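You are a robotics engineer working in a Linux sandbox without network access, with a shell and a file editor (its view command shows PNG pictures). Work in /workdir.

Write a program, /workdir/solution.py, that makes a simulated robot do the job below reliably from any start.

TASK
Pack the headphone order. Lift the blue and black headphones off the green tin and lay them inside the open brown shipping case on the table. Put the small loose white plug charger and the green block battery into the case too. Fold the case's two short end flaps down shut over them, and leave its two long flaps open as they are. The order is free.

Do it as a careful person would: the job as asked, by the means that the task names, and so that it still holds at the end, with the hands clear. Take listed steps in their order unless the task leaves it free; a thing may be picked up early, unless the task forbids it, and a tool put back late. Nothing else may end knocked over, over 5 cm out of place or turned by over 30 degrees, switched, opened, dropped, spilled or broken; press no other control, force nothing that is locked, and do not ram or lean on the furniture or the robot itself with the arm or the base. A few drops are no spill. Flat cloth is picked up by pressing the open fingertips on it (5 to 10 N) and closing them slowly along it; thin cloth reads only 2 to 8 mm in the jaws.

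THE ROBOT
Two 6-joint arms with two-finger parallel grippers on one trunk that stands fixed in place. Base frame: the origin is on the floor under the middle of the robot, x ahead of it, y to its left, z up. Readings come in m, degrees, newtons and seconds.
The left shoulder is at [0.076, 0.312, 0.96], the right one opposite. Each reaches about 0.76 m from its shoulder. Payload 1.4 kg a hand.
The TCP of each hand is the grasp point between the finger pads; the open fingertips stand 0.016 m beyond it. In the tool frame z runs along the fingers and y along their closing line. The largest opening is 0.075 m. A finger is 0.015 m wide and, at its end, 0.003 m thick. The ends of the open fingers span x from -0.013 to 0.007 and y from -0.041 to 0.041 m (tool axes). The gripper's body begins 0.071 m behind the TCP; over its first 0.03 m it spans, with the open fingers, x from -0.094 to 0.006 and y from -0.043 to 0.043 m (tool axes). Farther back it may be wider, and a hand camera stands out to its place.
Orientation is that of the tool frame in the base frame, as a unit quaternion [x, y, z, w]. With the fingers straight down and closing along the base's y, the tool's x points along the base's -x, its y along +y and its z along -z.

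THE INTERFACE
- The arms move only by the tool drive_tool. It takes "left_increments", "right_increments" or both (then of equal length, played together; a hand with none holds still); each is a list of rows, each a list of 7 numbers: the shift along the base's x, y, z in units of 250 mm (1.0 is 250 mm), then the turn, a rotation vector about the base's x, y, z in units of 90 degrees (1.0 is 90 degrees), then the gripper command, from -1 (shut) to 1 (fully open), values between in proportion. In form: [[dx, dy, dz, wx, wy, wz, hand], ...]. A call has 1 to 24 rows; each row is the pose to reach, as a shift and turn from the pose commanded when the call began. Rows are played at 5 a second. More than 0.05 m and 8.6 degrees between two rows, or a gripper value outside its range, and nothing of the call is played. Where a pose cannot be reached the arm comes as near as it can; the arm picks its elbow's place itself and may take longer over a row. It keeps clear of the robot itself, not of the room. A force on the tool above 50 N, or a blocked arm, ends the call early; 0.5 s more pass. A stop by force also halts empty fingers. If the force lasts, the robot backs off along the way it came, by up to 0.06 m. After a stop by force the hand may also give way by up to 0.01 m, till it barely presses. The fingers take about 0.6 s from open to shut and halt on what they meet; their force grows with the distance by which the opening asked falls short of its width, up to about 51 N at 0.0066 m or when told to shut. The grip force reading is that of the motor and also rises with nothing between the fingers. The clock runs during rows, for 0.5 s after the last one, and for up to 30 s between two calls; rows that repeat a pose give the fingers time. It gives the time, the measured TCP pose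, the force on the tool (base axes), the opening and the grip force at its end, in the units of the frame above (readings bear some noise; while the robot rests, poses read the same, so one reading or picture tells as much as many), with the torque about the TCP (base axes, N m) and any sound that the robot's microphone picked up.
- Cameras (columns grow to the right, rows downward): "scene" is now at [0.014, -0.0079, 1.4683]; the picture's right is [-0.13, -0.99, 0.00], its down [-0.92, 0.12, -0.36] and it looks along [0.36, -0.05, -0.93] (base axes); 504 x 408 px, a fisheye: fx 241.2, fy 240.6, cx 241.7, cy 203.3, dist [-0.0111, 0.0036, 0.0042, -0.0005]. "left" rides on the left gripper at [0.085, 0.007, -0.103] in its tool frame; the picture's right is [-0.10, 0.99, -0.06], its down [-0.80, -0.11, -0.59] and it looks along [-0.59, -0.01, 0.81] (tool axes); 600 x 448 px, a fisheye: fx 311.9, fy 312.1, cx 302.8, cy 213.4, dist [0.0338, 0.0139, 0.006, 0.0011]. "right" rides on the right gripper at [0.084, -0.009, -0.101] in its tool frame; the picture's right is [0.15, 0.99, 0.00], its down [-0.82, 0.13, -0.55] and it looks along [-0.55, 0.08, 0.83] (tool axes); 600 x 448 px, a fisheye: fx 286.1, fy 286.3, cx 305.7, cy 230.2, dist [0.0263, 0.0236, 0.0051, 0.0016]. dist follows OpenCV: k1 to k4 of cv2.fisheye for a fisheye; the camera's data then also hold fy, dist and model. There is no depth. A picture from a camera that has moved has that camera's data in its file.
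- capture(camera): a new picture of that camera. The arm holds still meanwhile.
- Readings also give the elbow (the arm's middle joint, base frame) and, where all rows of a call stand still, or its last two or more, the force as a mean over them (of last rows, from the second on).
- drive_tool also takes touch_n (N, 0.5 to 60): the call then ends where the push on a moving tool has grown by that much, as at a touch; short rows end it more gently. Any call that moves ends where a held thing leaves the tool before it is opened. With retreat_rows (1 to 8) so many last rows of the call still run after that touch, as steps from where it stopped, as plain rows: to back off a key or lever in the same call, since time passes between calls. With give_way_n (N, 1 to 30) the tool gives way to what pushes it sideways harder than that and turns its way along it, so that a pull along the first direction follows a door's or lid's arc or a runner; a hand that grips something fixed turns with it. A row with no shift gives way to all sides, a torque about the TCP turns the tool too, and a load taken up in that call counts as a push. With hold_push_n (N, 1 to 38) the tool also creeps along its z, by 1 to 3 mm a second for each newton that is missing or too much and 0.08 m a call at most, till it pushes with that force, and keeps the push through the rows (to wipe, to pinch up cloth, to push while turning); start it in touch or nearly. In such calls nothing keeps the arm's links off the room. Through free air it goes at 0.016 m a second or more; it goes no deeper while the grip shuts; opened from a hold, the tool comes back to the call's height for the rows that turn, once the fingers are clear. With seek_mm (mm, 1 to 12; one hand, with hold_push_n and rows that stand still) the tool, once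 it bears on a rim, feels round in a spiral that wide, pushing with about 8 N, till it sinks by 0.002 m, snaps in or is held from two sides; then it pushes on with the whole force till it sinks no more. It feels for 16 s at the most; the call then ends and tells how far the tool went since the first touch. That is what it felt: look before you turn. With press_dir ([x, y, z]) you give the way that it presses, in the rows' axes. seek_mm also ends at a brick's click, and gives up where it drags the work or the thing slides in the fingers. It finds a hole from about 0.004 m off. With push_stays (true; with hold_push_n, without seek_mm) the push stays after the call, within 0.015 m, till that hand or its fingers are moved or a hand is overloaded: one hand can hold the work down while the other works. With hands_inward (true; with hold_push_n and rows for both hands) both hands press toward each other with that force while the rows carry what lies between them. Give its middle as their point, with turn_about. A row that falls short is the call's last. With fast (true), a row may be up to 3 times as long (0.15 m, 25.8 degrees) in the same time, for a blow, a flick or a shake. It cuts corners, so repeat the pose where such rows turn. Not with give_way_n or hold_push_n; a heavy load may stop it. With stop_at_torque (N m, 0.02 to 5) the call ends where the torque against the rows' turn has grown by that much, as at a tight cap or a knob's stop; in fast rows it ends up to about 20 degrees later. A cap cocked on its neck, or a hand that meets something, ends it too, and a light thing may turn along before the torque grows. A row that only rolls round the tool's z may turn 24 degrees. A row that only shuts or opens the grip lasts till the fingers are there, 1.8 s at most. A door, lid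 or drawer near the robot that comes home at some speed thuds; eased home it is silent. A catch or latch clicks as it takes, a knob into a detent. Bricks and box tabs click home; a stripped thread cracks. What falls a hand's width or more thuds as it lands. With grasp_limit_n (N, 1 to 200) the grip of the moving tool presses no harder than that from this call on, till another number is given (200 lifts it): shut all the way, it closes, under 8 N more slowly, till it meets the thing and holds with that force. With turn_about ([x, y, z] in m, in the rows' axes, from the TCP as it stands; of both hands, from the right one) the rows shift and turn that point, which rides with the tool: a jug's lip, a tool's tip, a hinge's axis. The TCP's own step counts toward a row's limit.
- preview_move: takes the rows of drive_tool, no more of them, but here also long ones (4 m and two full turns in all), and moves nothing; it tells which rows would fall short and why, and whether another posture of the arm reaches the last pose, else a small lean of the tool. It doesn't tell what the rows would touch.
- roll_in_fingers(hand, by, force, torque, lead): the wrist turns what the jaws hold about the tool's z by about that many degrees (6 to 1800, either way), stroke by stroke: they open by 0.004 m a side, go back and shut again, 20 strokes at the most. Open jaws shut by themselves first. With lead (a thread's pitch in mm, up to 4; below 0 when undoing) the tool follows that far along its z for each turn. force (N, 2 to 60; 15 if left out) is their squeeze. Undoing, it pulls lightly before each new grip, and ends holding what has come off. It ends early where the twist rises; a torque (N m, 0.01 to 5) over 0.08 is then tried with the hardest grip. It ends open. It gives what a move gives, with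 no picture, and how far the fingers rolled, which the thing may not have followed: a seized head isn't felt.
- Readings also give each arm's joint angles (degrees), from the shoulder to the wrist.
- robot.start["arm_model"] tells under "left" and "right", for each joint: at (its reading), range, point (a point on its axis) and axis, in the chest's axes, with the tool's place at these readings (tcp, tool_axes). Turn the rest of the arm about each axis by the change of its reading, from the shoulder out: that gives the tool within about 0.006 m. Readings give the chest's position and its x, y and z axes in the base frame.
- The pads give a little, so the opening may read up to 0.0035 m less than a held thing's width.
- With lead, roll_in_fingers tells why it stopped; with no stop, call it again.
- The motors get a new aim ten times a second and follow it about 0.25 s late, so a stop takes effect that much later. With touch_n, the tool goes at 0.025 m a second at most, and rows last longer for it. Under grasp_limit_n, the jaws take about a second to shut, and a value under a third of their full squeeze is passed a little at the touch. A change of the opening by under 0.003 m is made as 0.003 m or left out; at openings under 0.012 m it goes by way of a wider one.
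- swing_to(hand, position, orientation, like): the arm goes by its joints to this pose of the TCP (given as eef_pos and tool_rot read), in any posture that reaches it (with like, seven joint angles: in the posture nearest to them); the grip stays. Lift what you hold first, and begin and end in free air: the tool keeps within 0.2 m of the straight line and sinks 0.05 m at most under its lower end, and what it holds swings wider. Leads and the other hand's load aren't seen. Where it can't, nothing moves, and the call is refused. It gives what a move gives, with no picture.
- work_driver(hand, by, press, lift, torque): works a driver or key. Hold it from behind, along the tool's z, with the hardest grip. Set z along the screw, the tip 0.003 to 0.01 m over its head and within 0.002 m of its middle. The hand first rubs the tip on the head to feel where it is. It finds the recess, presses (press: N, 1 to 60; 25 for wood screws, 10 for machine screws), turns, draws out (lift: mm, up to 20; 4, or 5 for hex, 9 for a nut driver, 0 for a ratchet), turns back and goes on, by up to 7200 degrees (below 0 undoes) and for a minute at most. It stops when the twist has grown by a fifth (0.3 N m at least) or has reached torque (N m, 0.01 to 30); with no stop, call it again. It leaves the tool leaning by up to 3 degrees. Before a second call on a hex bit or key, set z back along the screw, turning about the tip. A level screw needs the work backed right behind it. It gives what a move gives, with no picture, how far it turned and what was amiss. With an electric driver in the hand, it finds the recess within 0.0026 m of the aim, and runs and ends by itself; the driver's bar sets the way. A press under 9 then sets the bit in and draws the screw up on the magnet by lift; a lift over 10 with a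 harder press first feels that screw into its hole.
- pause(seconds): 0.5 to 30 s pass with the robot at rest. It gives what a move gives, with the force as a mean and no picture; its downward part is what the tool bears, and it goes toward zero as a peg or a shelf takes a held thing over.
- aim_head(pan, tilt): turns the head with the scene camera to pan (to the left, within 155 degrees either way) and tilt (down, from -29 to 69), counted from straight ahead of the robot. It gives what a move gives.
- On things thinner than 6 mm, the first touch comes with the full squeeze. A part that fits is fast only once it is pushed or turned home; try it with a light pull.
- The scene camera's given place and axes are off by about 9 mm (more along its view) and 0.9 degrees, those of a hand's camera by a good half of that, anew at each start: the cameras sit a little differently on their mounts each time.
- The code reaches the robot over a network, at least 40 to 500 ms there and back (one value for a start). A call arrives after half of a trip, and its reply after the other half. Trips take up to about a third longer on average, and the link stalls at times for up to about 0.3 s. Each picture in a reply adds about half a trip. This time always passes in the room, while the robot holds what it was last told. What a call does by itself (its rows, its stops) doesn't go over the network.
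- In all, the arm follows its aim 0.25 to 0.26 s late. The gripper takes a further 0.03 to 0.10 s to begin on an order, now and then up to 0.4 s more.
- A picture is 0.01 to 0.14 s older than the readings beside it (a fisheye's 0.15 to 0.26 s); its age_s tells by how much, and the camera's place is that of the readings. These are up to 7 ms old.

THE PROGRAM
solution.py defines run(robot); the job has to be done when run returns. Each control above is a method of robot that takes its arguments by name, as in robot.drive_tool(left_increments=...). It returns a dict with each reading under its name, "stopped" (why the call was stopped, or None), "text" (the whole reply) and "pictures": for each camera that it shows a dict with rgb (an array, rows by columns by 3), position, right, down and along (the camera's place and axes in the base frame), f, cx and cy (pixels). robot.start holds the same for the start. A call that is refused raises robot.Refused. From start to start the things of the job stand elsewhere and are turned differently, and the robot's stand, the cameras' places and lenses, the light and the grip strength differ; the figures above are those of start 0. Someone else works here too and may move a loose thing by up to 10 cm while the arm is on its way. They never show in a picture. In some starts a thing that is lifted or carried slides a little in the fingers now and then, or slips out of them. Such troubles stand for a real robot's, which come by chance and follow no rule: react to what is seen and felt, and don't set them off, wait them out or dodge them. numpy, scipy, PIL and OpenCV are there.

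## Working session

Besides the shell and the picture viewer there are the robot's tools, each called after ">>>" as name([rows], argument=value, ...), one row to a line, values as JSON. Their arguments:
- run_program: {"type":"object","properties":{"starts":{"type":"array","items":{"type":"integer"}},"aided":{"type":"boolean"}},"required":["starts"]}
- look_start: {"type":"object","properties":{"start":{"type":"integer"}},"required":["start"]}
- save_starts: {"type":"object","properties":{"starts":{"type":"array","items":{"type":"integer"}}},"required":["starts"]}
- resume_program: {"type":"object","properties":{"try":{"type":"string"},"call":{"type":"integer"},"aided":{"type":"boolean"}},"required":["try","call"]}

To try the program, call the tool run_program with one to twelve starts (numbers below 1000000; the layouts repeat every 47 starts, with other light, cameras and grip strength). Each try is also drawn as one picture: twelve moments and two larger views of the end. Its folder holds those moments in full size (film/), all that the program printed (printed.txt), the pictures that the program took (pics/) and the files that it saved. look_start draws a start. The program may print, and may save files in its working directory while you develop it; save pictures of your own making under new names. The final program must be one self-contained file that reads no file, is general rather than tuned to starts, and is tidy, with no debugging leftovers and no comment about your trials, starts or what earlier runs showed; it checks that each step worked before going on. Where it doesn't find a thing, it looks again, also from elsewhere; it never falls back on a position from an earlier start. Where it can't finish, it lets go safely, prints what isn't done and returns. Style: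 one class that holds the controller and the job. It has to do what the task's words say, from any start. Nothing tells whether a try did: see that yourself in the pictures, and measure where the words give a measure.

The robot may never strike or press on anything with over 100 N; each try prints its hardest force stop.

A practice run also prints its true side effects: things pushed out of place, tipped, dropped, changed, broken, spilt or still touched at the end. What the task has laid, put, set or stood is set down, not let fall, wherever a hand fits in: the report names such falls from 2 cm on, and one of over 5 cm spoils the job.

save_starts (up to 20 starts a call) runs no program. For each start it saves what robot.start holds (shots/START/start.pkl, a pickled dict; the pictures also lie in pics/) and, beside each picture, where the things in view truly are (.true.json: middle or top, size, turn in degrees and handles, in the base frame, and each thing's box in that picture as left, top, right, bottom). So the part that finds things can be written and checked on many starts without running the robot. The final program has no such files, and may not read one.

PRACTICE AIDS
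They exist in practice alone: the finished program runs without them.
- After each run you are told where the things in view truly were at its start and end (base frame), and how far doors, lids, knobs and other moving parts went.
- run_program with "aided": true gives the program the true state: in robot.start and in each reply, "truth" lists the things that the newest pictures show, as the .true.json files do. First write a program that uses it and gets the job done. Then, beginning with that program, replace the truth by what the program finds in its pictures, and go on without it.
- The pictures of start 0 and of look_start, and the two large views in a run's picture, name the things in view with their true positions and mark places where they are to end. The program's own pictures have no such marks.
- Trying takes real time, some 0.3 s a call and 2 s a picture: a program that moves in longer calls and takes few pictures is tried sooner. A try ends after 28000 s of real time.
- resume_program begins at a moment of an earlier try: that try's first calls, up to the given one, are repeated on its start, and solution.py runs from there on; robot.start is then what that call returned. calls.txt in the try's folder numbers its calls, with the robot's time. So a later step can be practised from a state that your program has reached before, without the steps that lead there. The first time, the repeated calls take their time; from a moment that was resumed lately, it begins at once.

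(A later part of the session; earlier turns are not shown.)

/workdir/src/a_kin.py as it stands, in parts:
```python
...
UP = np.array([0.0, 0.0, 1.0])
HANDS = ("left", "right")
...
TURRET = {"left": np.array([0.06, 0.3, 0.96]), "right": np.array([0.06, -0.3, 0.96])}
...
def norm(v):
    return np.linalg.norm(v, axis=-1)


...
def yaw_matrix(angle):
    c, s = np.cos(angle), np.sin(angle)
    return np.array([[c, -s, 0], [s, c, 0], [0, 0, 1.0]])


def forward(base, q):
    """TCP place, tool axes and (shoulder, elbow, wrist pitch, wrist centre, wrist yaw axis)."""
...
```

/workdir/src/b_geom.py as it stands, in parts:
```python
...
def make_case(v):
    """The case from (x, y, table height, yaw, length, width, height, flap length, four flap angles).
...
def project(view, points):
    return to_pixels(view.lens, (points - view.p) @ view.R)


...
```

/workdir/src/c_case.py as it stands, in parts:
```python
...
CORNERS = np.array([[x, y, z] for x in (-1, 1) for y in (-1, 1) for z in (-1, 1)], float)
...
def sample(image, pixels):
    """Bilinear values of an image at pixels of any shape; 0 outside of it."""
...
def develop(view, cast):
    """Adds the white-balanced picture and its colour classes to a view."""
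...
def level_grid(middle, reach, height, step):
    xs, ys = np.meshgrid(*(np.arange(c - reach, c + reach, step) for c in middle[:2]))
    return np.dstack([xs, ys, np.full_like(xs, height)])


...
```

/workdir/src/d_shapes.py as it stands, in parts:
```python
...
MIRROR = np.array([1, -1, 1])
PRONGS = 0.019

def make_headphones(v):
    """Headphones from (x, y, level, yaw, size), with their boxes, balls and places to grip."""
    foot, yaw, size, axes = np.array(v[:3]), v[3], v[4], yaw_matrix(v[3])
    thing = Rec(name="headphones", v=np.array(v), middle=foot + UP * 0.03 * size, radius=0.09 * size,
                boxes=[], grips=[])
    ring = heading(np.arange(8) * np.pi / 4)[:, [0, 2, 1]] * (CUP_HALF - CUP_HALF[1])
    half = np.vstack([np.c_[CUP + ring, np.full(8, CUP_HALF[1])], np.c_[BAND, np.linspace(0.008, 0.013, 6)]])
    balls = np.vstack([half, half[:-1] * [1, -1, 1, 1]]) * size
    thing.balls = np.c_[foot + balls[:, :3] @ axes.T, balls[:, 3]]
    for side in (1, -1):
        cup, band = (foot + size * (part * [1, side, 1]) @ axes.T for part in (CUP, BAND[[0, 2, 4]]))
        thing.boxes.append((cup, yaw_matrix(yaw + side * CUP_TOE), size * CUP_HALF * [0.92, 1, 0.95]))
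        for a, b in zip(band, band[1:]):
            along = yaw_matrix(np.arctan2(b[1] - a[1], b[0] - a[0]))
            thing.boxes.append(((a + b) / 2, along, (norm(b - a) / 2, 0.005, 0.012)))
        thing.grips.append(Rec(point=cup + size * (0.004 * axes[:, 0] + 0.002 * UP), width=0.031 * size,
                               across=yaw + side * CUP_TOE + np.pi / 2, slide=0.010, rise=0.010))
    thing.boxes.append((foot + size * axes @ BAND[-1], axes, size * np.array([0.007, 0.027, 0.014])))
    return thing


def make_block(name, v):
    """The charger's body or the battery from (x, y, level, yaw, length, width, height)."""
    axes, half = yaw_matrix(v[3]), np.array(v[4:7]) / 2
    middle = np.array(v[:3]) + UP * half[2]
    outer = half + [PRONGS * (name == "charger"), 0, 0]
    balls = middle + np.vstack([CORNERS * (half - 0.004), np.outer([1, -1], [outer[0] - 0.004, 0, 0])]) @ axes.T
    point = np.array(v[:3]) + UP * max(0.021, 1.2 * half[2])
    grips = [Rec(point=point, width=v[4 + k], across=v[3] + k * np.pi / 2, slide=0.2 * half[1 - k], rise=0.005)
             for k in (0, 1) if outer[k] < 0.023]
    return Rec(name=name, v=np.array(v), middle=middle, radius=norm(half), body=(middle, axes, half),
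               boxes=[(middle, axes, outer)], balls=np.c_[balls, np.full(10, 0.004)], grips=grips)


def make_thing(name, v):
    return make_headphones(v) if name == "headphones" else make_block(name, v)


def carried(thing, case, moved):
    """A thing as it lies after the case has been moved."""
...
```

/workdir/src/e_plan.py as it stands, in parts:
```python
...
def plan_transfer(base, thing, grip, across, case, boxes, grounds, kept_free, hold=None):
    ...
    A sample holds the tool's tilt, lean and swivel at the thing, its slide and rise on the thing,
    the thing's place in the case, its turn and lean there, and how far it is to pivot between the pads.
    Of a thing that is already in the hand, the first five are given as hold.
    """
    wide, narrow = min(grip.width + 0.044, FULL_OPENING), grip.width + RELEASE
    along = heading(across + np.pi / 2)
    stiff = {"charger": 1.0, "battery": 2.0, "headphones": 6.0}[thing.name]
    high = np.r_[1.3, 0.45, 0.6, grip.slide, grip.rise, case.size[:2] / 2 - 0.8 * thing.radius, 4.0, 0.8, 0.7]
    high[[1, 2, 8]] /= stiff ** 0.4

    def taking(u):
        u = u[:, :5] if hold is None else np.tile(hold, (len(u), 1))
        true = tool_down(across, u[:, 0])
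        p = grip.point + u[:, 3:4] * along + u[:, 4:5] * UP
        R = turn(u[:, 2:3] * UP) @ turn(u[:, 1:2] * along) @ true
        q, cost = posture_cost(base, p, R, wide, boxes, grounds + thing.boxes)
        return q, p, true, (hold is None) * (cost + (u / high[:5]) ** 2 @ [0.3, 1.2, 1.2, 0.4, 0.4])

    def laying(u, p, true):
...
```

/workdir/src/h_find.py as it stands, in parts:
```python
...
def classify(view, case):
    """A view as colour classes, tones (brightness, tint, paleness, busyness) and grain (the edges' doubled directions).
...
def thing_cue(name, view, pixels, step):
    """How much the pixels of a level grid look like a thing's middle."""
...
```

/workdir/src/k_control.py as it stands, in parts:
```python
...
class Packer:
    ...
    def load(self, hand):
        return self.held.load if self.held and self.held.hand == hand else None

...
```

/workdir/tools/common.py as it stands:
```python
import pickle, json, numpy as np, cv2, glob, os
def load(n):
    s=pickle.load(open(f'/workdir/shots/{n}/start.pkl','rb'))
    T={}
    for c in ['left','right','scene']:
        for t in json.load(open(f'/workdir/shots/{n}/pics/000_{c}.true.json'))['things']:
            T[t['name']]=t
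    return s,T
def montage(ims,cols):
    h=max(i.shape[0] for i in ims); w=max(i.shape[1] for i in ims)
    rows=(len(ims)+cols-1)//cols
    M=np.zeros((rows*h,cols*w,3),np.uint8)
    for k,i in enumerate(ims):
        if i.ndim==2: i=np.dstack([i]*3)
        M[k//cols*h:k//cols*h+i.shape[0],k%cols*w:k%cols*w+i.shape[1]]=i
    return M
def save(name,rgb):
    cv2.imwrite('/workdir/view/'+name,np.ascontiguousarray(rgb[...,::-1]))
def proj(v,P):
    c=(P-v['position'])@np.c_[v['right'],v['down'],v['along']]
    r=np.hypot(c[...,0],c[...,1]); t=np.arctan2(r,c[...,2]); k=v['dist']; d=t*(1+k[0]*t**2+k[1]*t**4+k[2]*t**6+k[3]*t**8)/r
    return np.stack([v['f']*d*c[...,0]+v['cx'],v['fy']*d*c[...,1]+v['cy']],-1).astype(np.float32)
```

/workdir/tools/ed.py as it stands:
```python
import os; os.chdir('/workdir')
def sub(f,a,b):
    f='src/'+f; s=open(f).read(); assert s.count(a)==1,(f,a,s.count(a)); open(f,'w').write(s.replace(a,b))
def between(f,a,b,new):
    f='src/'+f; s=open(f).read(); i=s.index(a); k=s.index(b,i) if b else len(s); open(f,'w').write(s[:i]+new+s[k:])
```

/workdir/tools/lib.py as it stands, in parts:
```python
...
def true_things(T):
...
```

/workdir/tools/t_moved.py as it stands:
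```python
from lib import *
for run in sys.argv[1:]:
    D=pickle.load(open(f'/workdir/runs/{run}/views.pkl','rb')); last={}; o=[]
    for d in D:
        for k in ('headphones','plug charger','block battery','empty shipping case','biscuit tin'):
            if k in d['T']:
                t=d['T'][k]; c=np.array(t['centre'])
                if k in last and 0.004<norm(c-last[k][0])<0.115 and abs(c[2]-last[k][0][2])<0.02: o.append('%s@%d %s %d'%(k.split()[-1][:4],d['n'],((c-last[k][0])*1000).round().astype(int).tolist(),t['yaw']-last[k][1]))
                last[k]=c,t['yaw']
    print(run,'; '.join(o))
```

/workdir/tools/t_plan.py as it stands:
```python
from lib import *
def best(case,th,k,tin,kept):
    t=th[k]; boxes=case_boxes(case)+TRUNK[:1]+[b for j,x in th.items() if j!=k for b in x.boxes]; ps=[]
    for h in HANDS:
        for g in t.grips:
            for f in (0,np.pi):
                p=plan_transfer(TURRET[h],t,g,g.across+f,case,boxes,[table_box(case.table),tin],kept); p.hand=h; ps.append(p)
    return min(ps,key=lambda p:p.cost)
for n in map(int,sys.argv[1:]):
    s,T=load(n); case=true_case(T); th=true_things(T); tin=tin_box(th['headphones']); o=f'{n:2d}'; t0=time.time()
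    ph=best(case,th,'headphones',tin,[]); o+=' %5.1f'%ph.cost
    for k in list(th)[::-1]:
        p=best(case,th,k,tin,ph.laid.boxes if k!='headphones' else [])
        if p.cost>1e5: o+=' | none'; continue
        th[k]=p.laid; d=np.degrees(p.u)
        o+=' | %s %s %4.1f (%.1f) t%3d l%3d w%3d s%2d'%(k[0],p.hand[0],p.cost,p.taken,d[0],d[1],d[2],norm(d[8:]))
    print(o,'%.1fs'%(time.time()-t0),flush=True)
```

>>> run_program(starts=[9,13,15,16,44,17], aided=true)

```text
start 9: the program ran to its end; ended at 448 s after 210 calls; force stops 0; side effects: none; picture: runs/012_start9/film.png
truly, at the start (base frame, m): headphones middle [0.684, 0.596, 0.921], turned -83.0 degrees; case top [0.594, 0.246, 0.83], turned 175.0 degrees; plug charger middle [0.68, -0.107, 0.836], turned -163.0 degrees; empty shipping case middle [0.594, 0.246, 0.884], turned 175.0 degrees; block battery middle [0.43, -0.072, 0.85], turned -144.0 degrees; empty shipping case right flap middle [0.398, 0.265, 1.001], turned to 30.1 degrees (shut -90.0, open 60.0); empty shipping case left flap middle [0.81, 0.225, 0.982], turned to 55.0 degrees (shut -90.0, open 60.0); empty shipping case front flap middle [0.611, 0.423, 0.995], turned to 45.2 degrees (shut -90.0, open 60.0); empty shipping case back flap middle [0.577, 0.07, 0.996], turned to 45.1 degrees (shut -90.0, open 60.0)
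truly, at the end (base frame, m): headphones middle [0.646, 0.238, 0.869], turned -45.0 degrees; case top [0.594, 0.23, 0.83], turned 171.0 degrees; plug charger middle [0.531, 0.313, 0.842], turned -109.0 degrees; empty shipping case middle [0.594, 0.23, 0.884], turned 171.0 degrees; block battery middle [0.579, 0.201, 0.856], turned -152.0 degrees; empty shipping case right flap middle [0.497, 0.245, 0.945], turned to -90.0 degrees (shut -90.0, open 60.0); empty shipping case left flap middle [0.69, 0.215, 0.945], turned to -90.0 degrees (shut -90.0, open 60.0)
truly, parts that move: empty shipping case right flap turns from -90 (shut) to 60 (open) degrees: 30.1 at the start, -90 to 34.9 on the way, -90 at the end; empty shipping case left flap turns from -90 (shut) to 60 (open) degrees: 55 at the start, -90 to 55.3 on the way, -90 at the end; empty shipping case front flap turns from -90 (shut) to 60 (open) degrees: 45.2 at the start, 45.2 to 45.9 on the way, 45.9 at the end; empty shipping case back flap turns from -90 (shut) to 60 (open) degrees: 45.1 at the start, 45.1 to 45.8 on the way, 45.8 at the end; music player minus button slides from 0 (shut) to 1 (open) mm: -0 at the start, -0 to -0 on the way, -0 at the end; music player plus button slides from 0 (shut) to 1 (open) mm: -0 at the start, -0 to -0 on the way, -0 at the end; music player play button slides from 0 (shut) to 1 (open) mm: -0 at the start, -0 to -0 on the way, -0 at the end
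The order is packed and the end flaps are shut.

start 13: the program ran to its end; ended at 459 s after 205 calls; force stops 0; side effects: none; picture: runs/012_start13/film.png
truly, at the start (base frame, m): headphones middle [0.729, 0.263, 0.793], turned -83.0 degrees; case top [0.57, 0.015, 0.717], turned -9.0 degrees; empty shipping case middle [0.57, 0.015, 0.762], turned -9.0 degrees; block battery middle [0.472, -0.268, 0.735], turned 98.0 degrees; empty shipping case right flap middle [0.719, -0.008, 0.865], turned to 16.3 degrees (shut -90.0, open 60.0); empty shipping case left flap middle [0.419, 0.039, 0.864], turned to 19.0 degrees (shut -90.0, open 60.0); empty shipping case front flap middle [0.548, -0.13, 0.855], turned to 45.0 degrees (shut -90.0, open 60.0)
truly, at the end (base frame, m): headphones middle [0.611, 0.006, 0.75], turned -107.0 degrees; case top [0.572, 0.023, 0.717], turned -8.0 degrees; plug charger middle [0.509, 0.097, 0.729], turned 89.0 degrees; empty shipping case middle [0.572, 0.023, 0.762], turned -8.0 degrees; block battery middle [0.639, 0.004, 0.74], turned 99.0 degrees; empty shipping case right flap middle [0.652, 0.012, 0.812], turned to -90.0 degrees (shut -90.0, open 60.0); empty shipping case left flap middle [0.492, 0.034, 0.812], turned to -90.0 degrees (shut -90.0, open 60.0)
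truly, parts that move: empty shipping case right flap turns from -90 (shut) to 60 (open) degrees: 16.3 at the start, -90 to 16.3 on the way, -90 at the end; empty shipping case left flap turns from -90 (shut) to 60 (open) degrees: 19 at the start, -90 to 21.4 on the way, -90 at the end; empty shipping case front flap turns from -90 (shut) to 60 (open) degrees: 45 at the start, 45 to 45.5 on the way, 45.5 at the end; empty shipping case back flap turns from -90 (shut) to 60 (open) degrees: 45 at the start, 45 to 45.4 on the way, 45.4 at the end; music player play button slides from 0 (shut) to 1 (open) mm: -0 at the start, -0 to -0 on the way, -0 at the end; music player minus button slides from 0 (shut) to 1 (open) mm: -0 at the start, -0 to -0 on the way, -0 at the end; music player plus button slides from 0 (shut) to 1 (open) mm: -0 at the start, -0 to -0 on the way, -0 at the end
The order is packed and the end flaps are shut.

start 15: the program ran to its end; ended at 431 s after 183 calls; force stops 0; side effects: none; picture: runs/012_start15/film.png
truly, at the start (base frame, m): headphones middle [0.54, 0.259, 0.795], turned -90.0 degrees; case top [0.495, -0.115, 0.721], turned 0.0 degrees; empty shipping case middle [0.495, -0.115, 0.765], turned 0.0 degrees; block battery middle [0.357, -0.278, 0.738], turned 144.0 degrees; empty shipping case right flap middle [0.65, -0.114, 0.863], turned to 24.0 degrees (shut -90.0, open 60.0); empty shipping case left flap middle [0.323, -0.116, 0.851], turned to 46.4 degrees (shut -90.0, open 60.0); empty shipping case front flap middle [0.496, -0.26, 0.856], turned to 45.1 degrees (shut -90.0, open 60.0); empty shipping case back flap middle [0.494, 0.029, 0.856], turned to 45.1 degrees (shut -90.0, open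 60.0); biscuit tin lid middle [0.54, 0.259, 0.758], turned -90.0 degrees; biscuit tin middle [0.54, 0.259, 0.738], turned -90.0 degrees
truly, at the end (base frame, m): headphones middle [0.5, -0.116, 0.753], turned 134.0 degrees; case top [0.495, -0.116, 0.721], turned 0.0 degrees; plug charger middle [0.499, -0.11, 0.731], turned -169.0 degrees; empty shipping case middle [0.495, -0.116, 0.765], turned 0.0 degrees; block battery middle [0.417, -0.064, 0.743], turned 139.0 degrees; empty shipping case right flap middle [0.575, -0.115, 0.814], turned to -90.0 degrees (shut -90.0, open 60.0); empty shipping case left flap middle [0.415, -0.116, 0.814], turned to -90.0 degrees (shut -90.0, open 60.0)
truly, parts that move: empty shipping case right flap turns from -90 (shut) to 60 (open) degrees: 24 at the start, -90 to 24.1 on the way, -90 at the end; empty shipping case left flap turns from -90 (shut) to 60 (open) degrees: 46.4 at the start, -90 to 46.6 on the way, -90 at the end; empty shipping case front flap turns from -90 (shut) to 60 (open) degrees: 45.1 at the start, 45.1 to 45.5 on the way, 45.5 at the end; empty shipping case back flap turns from -90 (shut) to 60 (open) degrees: 45.1 at the start, 45.1 to 45.4 on the way, 45.4 at the end; music player minus button slides from 0 (shut) to 1 (open) mm: -0 at the start, -0 to -0 on the way, -0 at the end; music player plus button slides from 0 (shut) to 1 (open) mm: -0 at the start, -0 to -0 on the way, -0 at the end; sound meter hold button slides from 0 (shut) to 1 (open) mm: -0 at the start, -0 to -0 on the way, -0 at the end; sound meter power button slides from 0 (shut) to 1 (open) mm: -0 at the start, -0 to -0 on the way, -0 at the end
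The order is packed and the end flaps are shut.

start 16: the program ran to its end; ended at 410 s after 165 calls; force stops 0; side effects: none; picture: runs/012_start16/film.png
truly, at the start (base frame, m): headphones middle [0.671, 0.309, 0.896], turned -94.0 degrees; case top [0.539, -0.122, 0.809], turned -102.0 degrees; plug charger middle [0.496, -0.368, 0.816], turned -98.0 degrees; empty shipping case middle [0.539, -0.122, 0.86], turned -102.0 degrees; block battery middle [0.426, -0.369, 0.829], turned 79.0 degrees; empty shipping case right flap middle [0.498, -0.304, 0.972], turned to 30.0 degrees (shut -90.0, open 60.0); empty shipping case left flap middle [0.581, 0.068, 0.966], turned to 39.7 degrees (shut -90.0, open 60.0); biscuit tin lid middle [0.67, 0.309, 0.852], turned -94.0 degrees; biscuit tin middle [0.67, 0.309, 0.83], turned -94.0 degrees; empty shipping case front flap middle [0.375, -0.086, 0.966], turned to 45.1 degrees (shut -90.0, open 60.0); empty shipping case back flap middle [0.703, -0.158, 0.966], turned to 45.0 degrees (shut -90.0, open 60.0); music player minus button middle [0.698, 0.594, 0.819], slid to -0.0 (shut 0.0, open 0.001)
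truly, at the end (base frame, m): headphones middle [0.548, -0.171, 0.847], turned -142.0 degrees; case top [0.539, -0.121, 0.809], turned -102.0 degrees; plug charger middle [0.494, -0.085, 0.822], turned -82.0 degrees; empty shipping case middle [0.539, -0.121, 0.86], turned -102.0 degrees; block battery middle [0.526, -0.162, 0.835], turned -155.0 degrees; empty shipping case right flap middle [0.519, -0.212, 0.918], turned to -90.0 degrees (shut -90.0, open 60.0); empty shipping case left flap middle [0.559, -0.031, 0.918], turned to -90.0 degrees (shut -90.0, open 60.0)
truly, parts that move: empty shipping case right flap turns from -90 (shut) to 60 (open) degrees: 30 at the start, -90 to 30 on the way, -90 at the end; empty shipping case left flap turns from -90 (shut) to 60 (open) degrees: 39.7 at the start, -90 to 39.9 on the way, -90 at the end; empty shipping case front flap turns from -90 (shut) to 60 (open) degrees: 45.1 at the start, 45.1 to 45.5 on the way, 45.5 at the end; empty shipping case back flap turns from -90 (shut) to 60 (open) degrees: 45 at the start, 45 to 45.2 on the way, 45.2 at the end; music player minus button slides from 0 (shut) to 1 (open) mm: -0 at the start, -0 to -0 on the way, -0 at the end; music player play button slides from 0 (shut) to 1 (open) mm: -0 at the start, -0 to -0 on the way, -0 at the end; music player plus button slides from 0 (shut) to 1 (open) mm: -0 at the start, -0 to -0 on the way, -0 at the end
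The order is packed and the end flaps are shut.

start 44: the program ran to its end; ended at 616 s after 242 calls; force stops 0; side effects: none; picture: runs/012_start44/film.png
truly, at the start (base frame, m): headphones middle [0.635, 0.593, 0.899], turned -83.0 degrees; case top [0.545, 0.196, 0.806], turned 167.0 degrees; plug charger middle [0.455, -0.032, 0.813], turned 156.0 degrees; empty shipping case middle [0.545, 0.196, 0.861], turned 167.0 degrees; block battery middle [0.376, -0.035, 0.825], turned -137.0 degrees; empty shipping case right flap middle [0.355, 0.241, 0.985], turned to 23.9 degrees (shut -90.0, open 60.0); empty shipping case left flap middle [0.724, 0.154, 0.988], turned to 15.0 degrees (shut -90.0, open 60.0); empty shipping case back flap middle [0.503, 0.019, 0.975], turned to 45.3 degrees (shut -90.0, open 60.0); empty shipping case front flap middle [0.587, 0.373, 0.975], turned to 45.3 degrees (shut -90.0, open 60.0); biscuit tin lid middle [0.634, 0.593, 0.852], turned -83.0 degrees; biscuit tin middle [0.634, 0.593, 0.828], turned -83.0 degrees
truly, at the end (base frame, m): headphones middle [0.605, 0.202, 0.847], turned -50.0 degrees; case top [0.548, 0.199, 0.806], turned 167.0 degrees; plug charger middle [0.473, 0.276, 0.819], turned -110.0 degrees; empty shipping case middle [0.548, 0.199, 0.861], turned 167.0 degrees; block battery middle [0.573, 0.224, 0.831], turned -158.0 degrees; empty shipping case right flap middle [0.45, 0.221, 0.923], turned to -90.0 degrees (shut -90.0, open 60.0); empty shipping case left flap middle [0.645, 0.176, 0.923], turned to -90.0 degrees (shut -90.0, open 60.0)
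truly, parts that move: empty shipping case right flap turns from -90 (shut) to 60 (open) degrees: 23.9 at the start, -90 to 27.2 on the way, -90 at the end; empty shipping case left flap turns from -90 (shut) to 60 (open) degrees: 15 at the start, -90 to 15.1 on the way, -90 at the end; empty shipping case back flap turns from -90 (shut) to 60 (open) degrees: 45.3 at the start, 45.3 to 47.4 on the way, 47.4 at the end; empty shipping case front flap turns from -90 (shut) to 60 (open) degrees: 45.3 at the start, 45.3 to 46 on the way, 46 at the end; music player minus button slides from 0 (shut) to 1 (open) mm: -0 at the start, -0 to -0 on the way, -0 at the end; music player plus button slides from 0 (shut) to 1 (open) mm: -0 at the start, -0 to -0 on the way, -0 at the end; music player play button slides from 0 (shut) to 1 (open) mm: -0 at the start, -0 to -0 on the way, -0 at the end
Setback: the charger is not in the fingers.
The order is packed and the end flaps are shut.

start 17: the program ran to its end; ended at 374 s after 179 calls; force stops 0; side effects: none; picture: runs/012_start17/film.png
truly, at the start (base frame, m): headphones middle [0.709, 0.228, 0.795], turned -94.0 degrees; case top [0.566, -0.033, 0.716], turned 163.0 degrees; plug charger middle [0.463, -0.285, 0.721], turned 11.0 degrees; empty shipping case middle [0.566, -0.033, 0.763], turned 163.0 degrees; empty shipping case right flap middle [0.389, 0.02, 0.854], turned to 47.8 degrees (shut -90.0, open 60.0); empty shipping case left flap middle [0.716, -0.078, 0.871], turned to 15.0 degrees (shut -90.0, open 60.0); empty shipping case back flap middle [0.522, -0.181, 0.86], turned to 45.2 degrees (shut -90.0, open 60.0); empty shipping case front flap middle [0.61, 0.115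, 0.86], turned to 45.2 degrees (shut -90.0, open 60.0)
truly, at the end (base frame, m): headphones middle [0.612, -0.063, 0.75], turned -116.0 degrees; case top [0.566, -0.033, 0.716], turned 164.0 degrees; plug charger middle [0.514, 0.011, 0.727], turned -71.0 degrees; empty shipping case middle [0.566, -0.033, 0.763], turned 164.0 degrees; block battery middle [0.622, -0.056, 0.739], turned -97.0 degrees; empty shipping case right flap middle [0.484, -0.009, 0.815], turned to -90.0 degrees (shut -90.0, open 60.0); empty shipping case left flap middle [0.647, -0.057, 0.816], turned to -89.7 degrees (shut -90.0, open 60.0)
truly, parts that move: empty shipping case right flap turns from -90 (shut) to 60 (open) degrees: 47.8 at the start, -90 to 48 on the way, -90 at the end; empty shipping case left flap turns from -90 (shut) to 60 (open) degrees: 15 at the start, -89.7 to 15 on the way, -89.7 at the end; empty shipping case back flap turns from -90 (shut) to 60 (open) degrees: 45.2 at the start, 45.2 to 45.5 on the way, 45.5 at the end; empty shipping case front flap turns from -90 (shut) to 60 (open) degrees: 45.2 at the start, 45.2 to 45.5 on the way, 45.5 at the end; music player minus button slides from 0 (shut) to 1 (open) mm: -0 at the start, -0 to -0 on the way, -0 at the end; music player plus button slides from 0 (shut) to 1 (open) mm: -0 at the start, -0 to -0 on the way, -0 at the end; music player play button slides from 0 (shut) to 1 (open) mm: -0 at the start, -0 to -0 on the way, -0 at the end; spray bottle trigger turns from 0 (shut) to 20 (open) degrees: -0 at the start, -0 to -0 on the way, -0 at the end
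Setback: the charger cannot be seen where expected.
The order is packed and the end flaps are shut.
```

```bash
cd /workdir/tools; grep -h "^cpu" ../runs/012*/log.txt | awk '{printf "%d s %d MB; ", $2, $4}'; echo; python t_moved.py 012_start17 012_start44 | cut -c1-260; grep -B22 -m1 "^! take" ../runs/012_start44/log.txt | grep -E "#|off|last_look|take" | cut -c1-120 | tail -12; cat > t_lag.py <<'EOF'
from lib import *
for run in sys.argv[1:]:
    J=pickle.load(open(f'/workdir/runs/{run}/joints.pkl','rb'))
    for hand in HANDS:
        o=[]
        for j in range(6):
            X,y=[],[]
            for n,h,a0,m0,q,m,F,held in J:
                if h!=hand or len(q)<4: continue
                path=np.r_[a0[j],q[:,j]]; d=path[-1]-path[::-1]; k=np.argmax(np.abs(d)>0.06)
                if not k or (d[:k]*d[k]<0).any(): continue
                p=forward(TURRET[h],q[-1])[0]
                X.append([1,np.sign(d[k])]); y.append(m[j]-q[-1,j])
            X,y=np.array(X),np.array(y)*1000; c=np.linalg.lstsq(X,y,rcond=None)[0]
            o.append('%3d%4d±%d'%(c[0],c[1],1.48*np.median(np.abs(y-X@c))))
        print(run[9:].rjust(2),hand[0],' |'.join(o))
EOF
python t_lag.py 012_start9 012_start13 012_start15 012_start44; for r in 9 13 15 16 44 17; do grep -B3 -E "^> set_grip [a-z]+ (0.000 (30|45)|0.0[2-6][0-9]$)" ../runs/012_start$r/log.txt | grep -E "off|set_grip" | grep -B1 set_grip | grep off | tr -d ' \n' | sed 's/off//g'; echo; done
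```

```text
36 s 494 MB; 50 s 550 MB; 25 s 482 MB; 35 s 508 MB; 48 s 482 MB; 43 s 488 MB; 
012_start17 char@78 [17, -72, 0] -8
012_start44 char@77 [-37, 72, 0] 0; batt@88 [3, 6, 0] 0; case@88 [3, 6, 0] -1; batt@116 [2, 75, 0] 337; case@116 [-8, 86, 0] -22; head@229 [8, -66, 0] 23; batt@229 [-3, -77, 0] -337; case@229 [5, -88, 0] 23
      off [-1. -0. -1.]
> last_look {hand=left cost=3.770 taken=3.505 u=[-0.532 -0.178  0.487  0.002  0.004  0.055 -0.031 -0.91  -0.197 -0.014]}
   #77 capture left
< last_look [-0.003  0.013  0.001] 0.1s
   #78 left 11 t 191.9 [0.4512, -0.0231, 0.8251] F [2.9, -6.8, 2.4] open 0.075 0.0  
      off [-5. -2. -1.]
   #79 left 1 t 193.1 [0.4514, -0.0229, 0.825] F [1.8, -4.5, 2.2] open 0.075 0.1  
      off [-4. -1. -1.]
   #80 left 1 t 194.2 [0.4517, -0.0227, 0.8247] F [0.8, -5.0, 1.5] open 0.075 0.1  
      off [-4. -1. -2.]
   #81 left 3 t 198.5 [0.4604, -0.0197, 0.8233] F [2.1, -3.2, 0.5] open 0.0 27.4  
! take the charger is not in the fingers
 9 l  -3  -3±6 | -3  -4±6 |  1  -4±6 |  1  -3±8 |  3  -5±6 | -1  -6±7
 9 r   1  -4±4 | -2  -9±9 |  1  -4±11 |  1  -7±6 | -1  -6±4 | -1  -5±2
13 l  -1  -2±5 | -1  -8±6 |  2  -8±9 |  0  -4±7 |  2  -5±3 | -1  -5±6
13 r   1  -4±5 | -1 -13±10 | -1  -8±11 |  0  -7±8 | -2  -3±6 |  2  -4±3
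15 l  -2  -3±3 |  0  -9±8 | -1  -2±8 | -3  -7±7 |  1  -6±5 |  0  -3±5
15 r   0  -3±1 | -2 -12±6 |  3  -6±9 | -2  -3±7 |  3  -5±4 |  0  -4±2
44 l   0  -3±2 | -2  -9±8 |  2  -6±4 |  0  -5±6 |  1  -4±4 | -1  -4±2
44 r   1  -4±5 | -2  -8±7 |  2  -3±5 | -2  -6±5 | -2  -5±5 |  0  -4±3
[-1.1.-4.][-1.0.2.][2.0.-1.][-1.-1.3.][2.3.5.][0.-0.-2.][5.-4.6.][-1.1.-2.][-2.-3.-1.]
[-1.1.1.][3.3.6.][-1.1.-2.][0.-1.2.][2.-2.-1.][-1.-0.0.][4.-6.13.][-0.3.5.]
[-0.-0.2.][0.0.1.][1.1.2.][3.1.3.][0.1.0.][7.-4.10.]
[1.-1.1.][-1.-1.-0.][1.-0.2.][2.-0.1.][-1.-2.-1.][1.0.1.]
[-0.1.-3.][1.-0.3.][-4.-1.-2.][0.-1.-1.][-0.-1.2.][2.0.4.][-2.0.-1.][6.-2.5.][1.0.-1.]
[-1.-0.-2.][1.0.3.][3.-1.1.][2.2.5.][-1.-1.-1.][4.-3.4.]
```

```bash
cd /workdir/tools; for n in battery charger headphones; do echo -n "$n: "; grep -h "last look {name=$n" ../runs/012*/log.txt $( [ $n != charger ] && ls ../runs/011*/log.txt | grep -v start16) | sed -E 's/.*quality=([-0-9.]+).*/\1/' | sort -n | tr '\n' ' '; echo; done
cat > /tmp/e.py <<'EOF'
exec(open('/workdir/tools/ed.py').read())
between('d_shapes.py','def make_block','def make_thing','''def make_block(name, v):
    """The battery, or the charger with its prongs ahead, from (x, y, level, yaw, length, width, height)."""
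    axes, half = yaw_matrix(v[3]), np.array(v[4:7]) / 2
    middle, point = (np.array(v[:3]) + UP * height for height in (half[2], max(0.021, 1.2 * half[2])))
    boxes, balls = [(middle, axes, half)], CORNERS * (half - 0.004)
    grips = [Rec(point=point, width=v[4 + k], across=v[3] + k * np.pi / 2, slide=0.2 * half[1 - k], rise=0.005, cost=0)
             for k in (0, 1)]
    if name == "charger":
        prongs, diagonal = np.array([half[0] + PRONGS[0], 0, 0]), np.arctan2(half[1], half[0])
        boxes.append((middle + axes @ prongs, axes, PRONGS))
        balls = np.vstack([balls, prongs + CORNERS[4::2] * (PRONGS - 0.002)])
        grips[:1] = [Rec(point=point, width=1.9 * norm(half[:2]), across=v[3] + side * diagonal, slide=0.003,
                         rise=0.005, cost=6) for side in (1, -1)]
    return Rec(name=name, v=np.array(v), middle=middle, radius=norm(half), boxes=boxes, grips=grips,
               balls=np.c_[middle + balls @ axes.T, np.full(len(balls), 0.004)])


''')
sub('d_shapes.py','PRONGS = 0.019','PRONGS = np.array([0.0095, 0.0115, 0.002])')
sub('d_shapes.py','slide=0.010, rise=0.010))','slide=0.010, rise=0.010, cost=0))')
sub('e_plan.py','(cost + (u / high[:5]) ** 2','(cost + grip.cost + (u / high[:5]) ** 2')
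sub('e_plan.py','''    high[[1, 2, 8]] /= stiff ** 0.4
''','''    high[[1, 2, 8]] /= stiff ** 0.4
    high[2] /= 1 + grip.cost / 3
''')
EOF
python /tmp/e.py; python t_plan.py 46 30 40 44 4 21
cat > t.py <<'EOF'
from lib import *
ims=[]
for run,ns in (('010_start46',(32,54,144)),('010_start39',(98,)),('011_start2',(38,)),('011_start8',(85,)),('011_start9',(35,))):
    for d in pickle.load(open(f'/workdir/runs/{run}/views.pkl','rb')):
        if d['n'] not in ns: continue
        v=Rec(**d); v.free=v.free.astype(np.float32); develop(v,v.cast); case=make_case(v.case); w=classify(v,case); P=true_things(v.T)['charger'].middle
        grid=level_grid(P,0.09,case.table+0.023,0.002); px=project(w,grid); c=thing_cue('charger',w,px,0.002)
        ims.append(cv2.resize(np.vstack([sample(v.rgb,px),np.dstack([np.uint8(np.clip(c*300,0,255))]*2+[np.uint8(80*sample(w.sight,px))])]),None,fx=2,fy=2))
save('a.png',montage(ims,7))
EOF
python t.py
```

```text
battery: 0.699 0.990 0.991 1.033 1.040 1.076 1.078 1.104 1.106 1.128 1.134 1.168 1.171 1.209 1.252 
charger: 0.088 0.399 0.703 0.709 0.960 0.963 1.157 1.427 
headphones: 0.745 0.757 0.762 0.771 0.772 0.776 0.784 0.785 0.795 0.811 0.813 0.826 0.829 0.860 0.886 
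46   0.3 | b l  7.2 (7.1) t-51 l 19 w -5 s 4 | c l 24.0 (23.5) t-48 l-19 w 23 s21 | h l  0.5 (0.2) t-17 l -1 w  3 s 8 2.4s
30   0.9 | b r 11.0 (0.2) t-35 l -5 w  3 s15 | c l 17.4 (17.4) t-39 l 10 w-11 s 4 | h l  1.2 (0.6) t-52 l -1 w  4 s18 3.7s
40  11.8 | b r  9.3 (6.7) t 46 l -6 w -4 s39 | c r 16.6 (2.5) t-44 l 13 w-29 s35 | h l 12.5 (0.9) t-50 l  4 w -3 s 4 1.9s
44   0.5 | b l  0.0 (0.0) t-24 l  0 w  0 s 0 | c l  4.3 (4.0) t-31 l-12 w 25 s15 | h l  0.3 (0.1) t-32 l  0 w -2 s10 3.5s
 4   1.6 | b r  0.2 (0.2) t-44 l -5 w  0 s 0 | c r  1.7 (1.3) t-42 l 10 w-23 s 6 | h r  1.7 (0.5) t-39 l  0 w -2 s27 3.9s
21  11.7 | b r  0.1 (0.1) t-32 l -1 w -2 s 8 | c r  3.1 (2.4) t -3 l-11 w -4 s19 | h l 12.2 (0.6) t-48 l  2 w  2 s 1 2.6s
```

View /workdir/view/a.png

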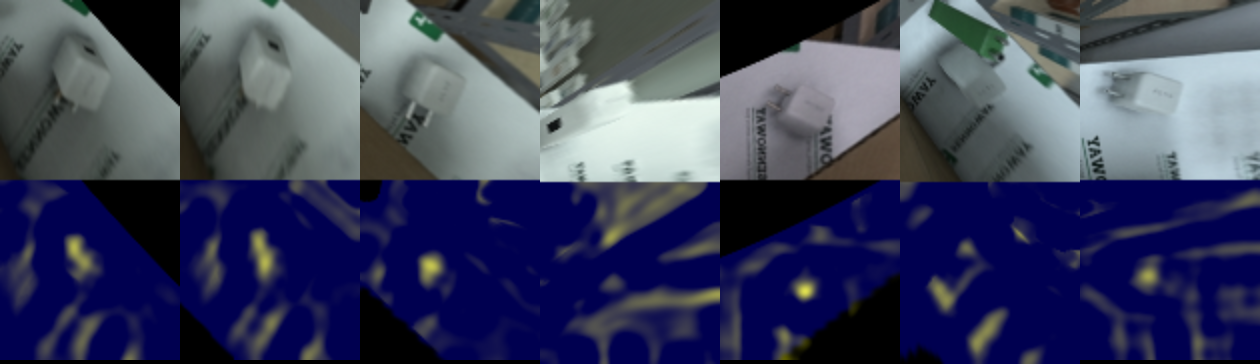

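```bash
cd /workdir && cat build.sh && wc -l src/*.py && ls runs | tail -20
```

```text
#!/bin/sh
cd /workdir
if [ "$1" = final ]; then cat src/[a-l]_*.py > solution.py; else cat src/[a-l]_*.py src/dev.py > solution.py; fi
python -c "import ast;ast.parse(open('solution.py').read())" && wc -l solution.py
    95 src/a_kin.py
   194 src/b_geom.py
   393 src/c_case.py
    65 src/d_shapes.py
    84 src/dev.py
   121 src/e_plan.py
   139 src/f_flap.py
    39 src/g_table.py
   280 src/h_find.py
   307 src/k_control.py
   234 src/l_job.py
    37 src/probe1.py
    46 src/probe2.py
    20 src/probe3.py
    45 src/probe_base.py
  2099 total
010_start44
010_start46
011_start10
011_start11
011_start12
011_start13
011_start14
011_start15
011_start16
011_start2
011_start4
011_start6
011_start8
011_start9
012_start13
012_start15
012_start16
012_start17
012_start44
012_start9
```

```bash
cd /workdir && cat src/l_job.py
```

```text
    # ------------------------------------------------------------ sliding the case
    def surroundings(self, case):
        return self.obstacles(case) + self.tin + [table_box(case.table + 0.03)]

    def best_tow(self, goal):
        plans = [Rec(cost=np.inf)]
        for hand in HANDS:
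            for index in (0, 2):
                if self.case.flaps[index].angle > -0.5:
                    plans.append(plan_tow(self.base(hand), self.case, index, goal, self.surroundings(self.case)))
                    plans[-1].hand, plans[-1].index = hand, index
        return min(plans, key=lambda plan: plan.cost)

    def tow(self, goal):
        """Takes the case by a short flap and slides it to a goal."""
        plan = self.best_tow(goal)
        if plan.cost > 4:
            raise Setback("no hand can slide the case")
        hand = plan.hand
        self.use(hand, TOW_OPENING)
        self.follow(hand, self.approach(hand, plan.way[0], 0.05), SLOW)
        self.set_grip(hand, 0.0, 25)
        try:
            self.follow(hand, plan.way, SLOW)
            self.settle(hand, plan.way[-1])
            self.move_case(with_flap(case_track(self.case, goal, 2)[1], plan.index, plan.angle))
        finally:
            self.set_grip(hand, TOW_OPENING)
            self.check_case(touched=True)

    def bring_within_reach(self, cost_at):
        """Slides the case to where a step costs clearly less, if there is such a place."""
        outside = [box for thing in self.things.values() if not within(self.case, thing.middle) for box in thing.boxes]
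        goals = tow_goals(self.case, self.home, self.table, outside + self.tin + TRUNK + keep_out(self.table))
        costs = [cost_at(case_track(self.case, goal, 2)[1]) + 6 * remoteness(goal - self.case.v[:4]) for goal in goals]
        present = cost_at(self.case)
        for k in np.argsort(costs)[:4]:
            if costs[k] < present - 0.5 and self.best_tow(goals[k]).cost < 3:
                return self.tow(goals[k])

    def return_case(self):
        for _ in range(3):
            if remoteness(self.home - self.case.v[:4]) < 0.025:
                return
            self.tow(self.home)
        raise Setback("the case is not back in its place")

    # ------------------------------------------------------------ packing
    def transfer(self, hand, thing, grip, across, case, kept_free=(), hold=None):
        boxes, grounds = case_boxes(case) + self.obstacles(case, thing.name), self.tin + [table_box(case.table)]
        kept_free = [box for other in kept_free for box in carried(other, self.case, case).boxes]
        plan = plan_transfer(self.base(hand), thing, grip, across, case, boxes, grounds, kept_free, hold)
        return Rec(**vars(plan), hand=hand)

    def best_transfer(self, name, case, kept_free=()):
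        thing = self.things[name]
        plans = [self.transfer(hand, thing, grip, grip.across + half_turn, case, kept_free)
                 for hand in HANDS if norm(thing.middle - TURRET[hand]) < 0.82
                 for grip in thing.grips for half_turn in (0, np.pi)]
        return min(plans, key=lambda plan: plan.cost, default=Rec(cost=np.inf))

    def room_for_headphones(self, name):
        """The headphones as they are to lie in the case, if they are to go in after this thing."""
        if name == "headphones" or "headphones" not in self.things or self.is_packed("headphones"):
            return []
        plan = self.best_transfer("headphones", self.case)
        return [plan.laid] if plan.cost < HOPELESS else []

    def is_packed(self, name):
        return name in self.things and within(self.case, self.things[name].middle)

    def plan_packing(self, name):
        kept_free = self.room_for_headphones(name)
        plan = self.best_transfer(name, self.case, kept_free)
        if plan.cost > 5:
            self.bring_within_reach(lambda case: self.best_transfer(name, case, kept_free).cost)
            plan = self.best_transfer(name, self.case, self.room_for_headphones(name))
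        if plan.cost > 12:
            raise Setback(f"the {name} cannot be got at")
        return plan

    def last_look(self, plan):
        """How far the place to grip lies from where it was found, across the sight of the hand just before it."""
        thing, view = plan.thing, classify(self.photograph(plan.hand), self.case)
        seen = fit_thing(thing.name, [view], self.case, thing.stance, thing.u, np.array([0.02, 0.02, 0.008, 0.35, 0.03]))
        shift, sight = min((grip.point - plan.grip.point for grip in seen.grips), key=norm), unit(plan.grip.point - view.p)
        shift -= (shift @ sight) * sight
        if seen.quality > 0.3 and norm(shift) < 0.018 and abs(seen.v[3] - thing.v[3]) < 0.3:
            return shift * [1, 1, 0.5]
        if shown(view, plan.grip.point, 0.02) < 0.3 or any(norm(thing.middle - p) < 0.01 for p in self.doubted):
            return np.zeros(3)
        self.doubted.append(thing.middle)
        raise Setback(f"the {thing.name} cannot be seen where expected")

    def take(self, plan):
        hand, name = plan.hand, plan.thing.name
        self.use(hand, plan.wide)
        p, R, _ = forward(self.base(hand), self.approach(hand, plan.take, 0.065))
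        way = reach_toward(self.base(hand), p + self.last_look(plan), R)
        self.follow(hand, way, SLOW)
        self.settle(hand, way[-1])
        self.held, plan.take = plan, way[-1]
        del self.things[name]
        self.set_grip(hand, 0.0, GRIP_FORCE[name])
        self.check_hold()
        self.follow(hand, self.way_out(hand, plan.take), SLOW)

    def holds(self):
        return self.opening(self.held.hand) > 0.008

    def check_hold(self):
        if not self.holds():
            raise Setback(f"the {self.held.thing.name} is not in the fingers")

    def set_down(self, posture, thing):
        """Sets what is held down in a posture, where it then lies as this thing, and lets go."""
        hand = self.held.hand
        self.follow(hand, self.approach(hand, posture, 0.035), SLOW)
        self.settle(hand, posture)
        self.check_hold()
        self.set_grip(hand, max(self.opening(hand), self.held.grip.width) + RELEASE)
        self.things[thing.name], self.last_places[thing.name] = thing, thing.middle
        self.located.discard(thing.name)
        self.held, self.views = None, []
        self.back_off(hand)

    def pack(self, name):
        if self.held:
            held = self.held
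            plan = self.transfer(held.hand, held.thing, held.grip, held.across, self.case,
                                 self.room_for_headphones(name), held.hold)
            if plan.cost < 8:
                held.lay, held.laid = plan.lay, plan.laid
            else:
                self.put_back()
        if not self.held and name not in self.located:
            self.locate(name)
        if not self.held and not self.is_packed(name):
            self.take(self.plan_packing(name))
        if self.held:
            self.set_down(self.held.lay, self.held.laid)
            if not within(self.case, self.locate(name).middle):
                raise Setback(f"the {name} is not in the case")

    def put_back(self):
        if self.held:
            self.set_down(self.held.take, self.held.thing)

    # ------------------------------------------------------------ folding
    def best_stroke(self, case, index):
        boxes = self.surroundings(case) + case_boxes(case, index)
        plans = [Rec(**vars(plan_stroke(self.base(hand), case, index, boxes)), hand=hand) for hand in HANDS]
        return min(plans, key=lambda plan: plan.cost)

    def stroke(self, index):
        """One stroke of the shut fingers, which pushes a flap as far as they can follow it."""
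        plan = self.best_stroke(self.case, index)
        if plan.cost > 2.5:
            self.bring_within_reach(lambda case: self.best_stroke(case, index).cost)
            plan = self.best_stroke(self.case, index)
        if plan.cost > HOPELESS:
            raise Setback("a flap is out of reach")
        self.use(plan.hand, 0.0)
        self.follow(plan.hand, np.vstack([self.approach(plan.hand, plan.way[0], 0.035), plan.way[1:-2]]), SLOW)
        self.follow(plan.hand, plan.way[-2:], CREEP)
        self.case = with_flap(self.case, index, max(plan.angles[-1], SHUT))
        self.follow(plan.hand, plan.way[:-4:-1], SLOW)
        self.check_case(touched=True)

    def fold(self, index):
        for strokes in range(5):
            if self.case.flaps[index].angle < SHUT + 0.05 + 0.03 * strokes:
                return
            self.stroke(index)
        raise Setback("a flap does not shut")

    # ------------------------------------------------------------ the job
    def recover(self):
        """Gets the arms clear after a setback, and looks at the case anew."""
        self.state = self.robot.pause(seconds=1.0)
        if self.held:
            self.set_grip(self.held.hand, 0.0, GRIP_FORCE[self.held.thing.name])
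            if not self.holds():
                below = self.read_pose(self.held.hand)[0]
                self.last_places[self.held.thing.name], self.held = np.r_[below[:2], self.case.table + 0.02], None
        self.views, self.located = [], set()
        if self.home is not None:
            self.check_case()
        elif self.case:
            for hand in HANDS:
                self.park(hand)

    def attempt(self, step, *arguments, tries=5):
        """Whether a step worked within some tries."""
        for k in range(tries):
            try:
                if k:
                    self.recover()
                step(*arguments)
                return True
            except Setback as setback:
                print(f"Setback: {setback}.")
        return False

    def work(self):
        """Does the job; gives what is not done."""
        if not self.attempt(self.survey, tries=2):
            return ["finding the case", "packing", "folding the flaps"]
        for name in GRIP_FORCE:
            self.attempt(self.locate, name, tries=1)
        undone = []
        for name in GRIP_FORCE:
            if not self.attempt(self.pack, name, tries=6):
                undone.append(f"packing the {name}")
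                if not self.attempt(self.put_back, tries=2):
                    return undone + [f"setting the {name} down", "all that follows"]
        if undone:
            self.attempt(self.return_case, tries=2)
            return undone + ["folding the flaps"]
        near, far = sorted((0, 2), key=lambda index: norm(self.case.flaps[index].hinge))
        steps = {"folding the far flap": (self.fold, far), "sliding the case back": (self.return_case,),
                 "folding the near flap": (self.fold, near)}
        return [label for label, step in steps.items() if not self.attempt(*step, tries=3)]

    def run(self):
        undone = self.work()
        if self.case and not all([self.attempt(self.park, hand, tries=2) for hand in HANDS]):
            undone.append("getting the hands clear")
        print("Not done: " + ", ".join(undone) + "." if undone else "The order is packed and the end flaps are shut.")


def run(robot):
    Packer(robot).run()
```

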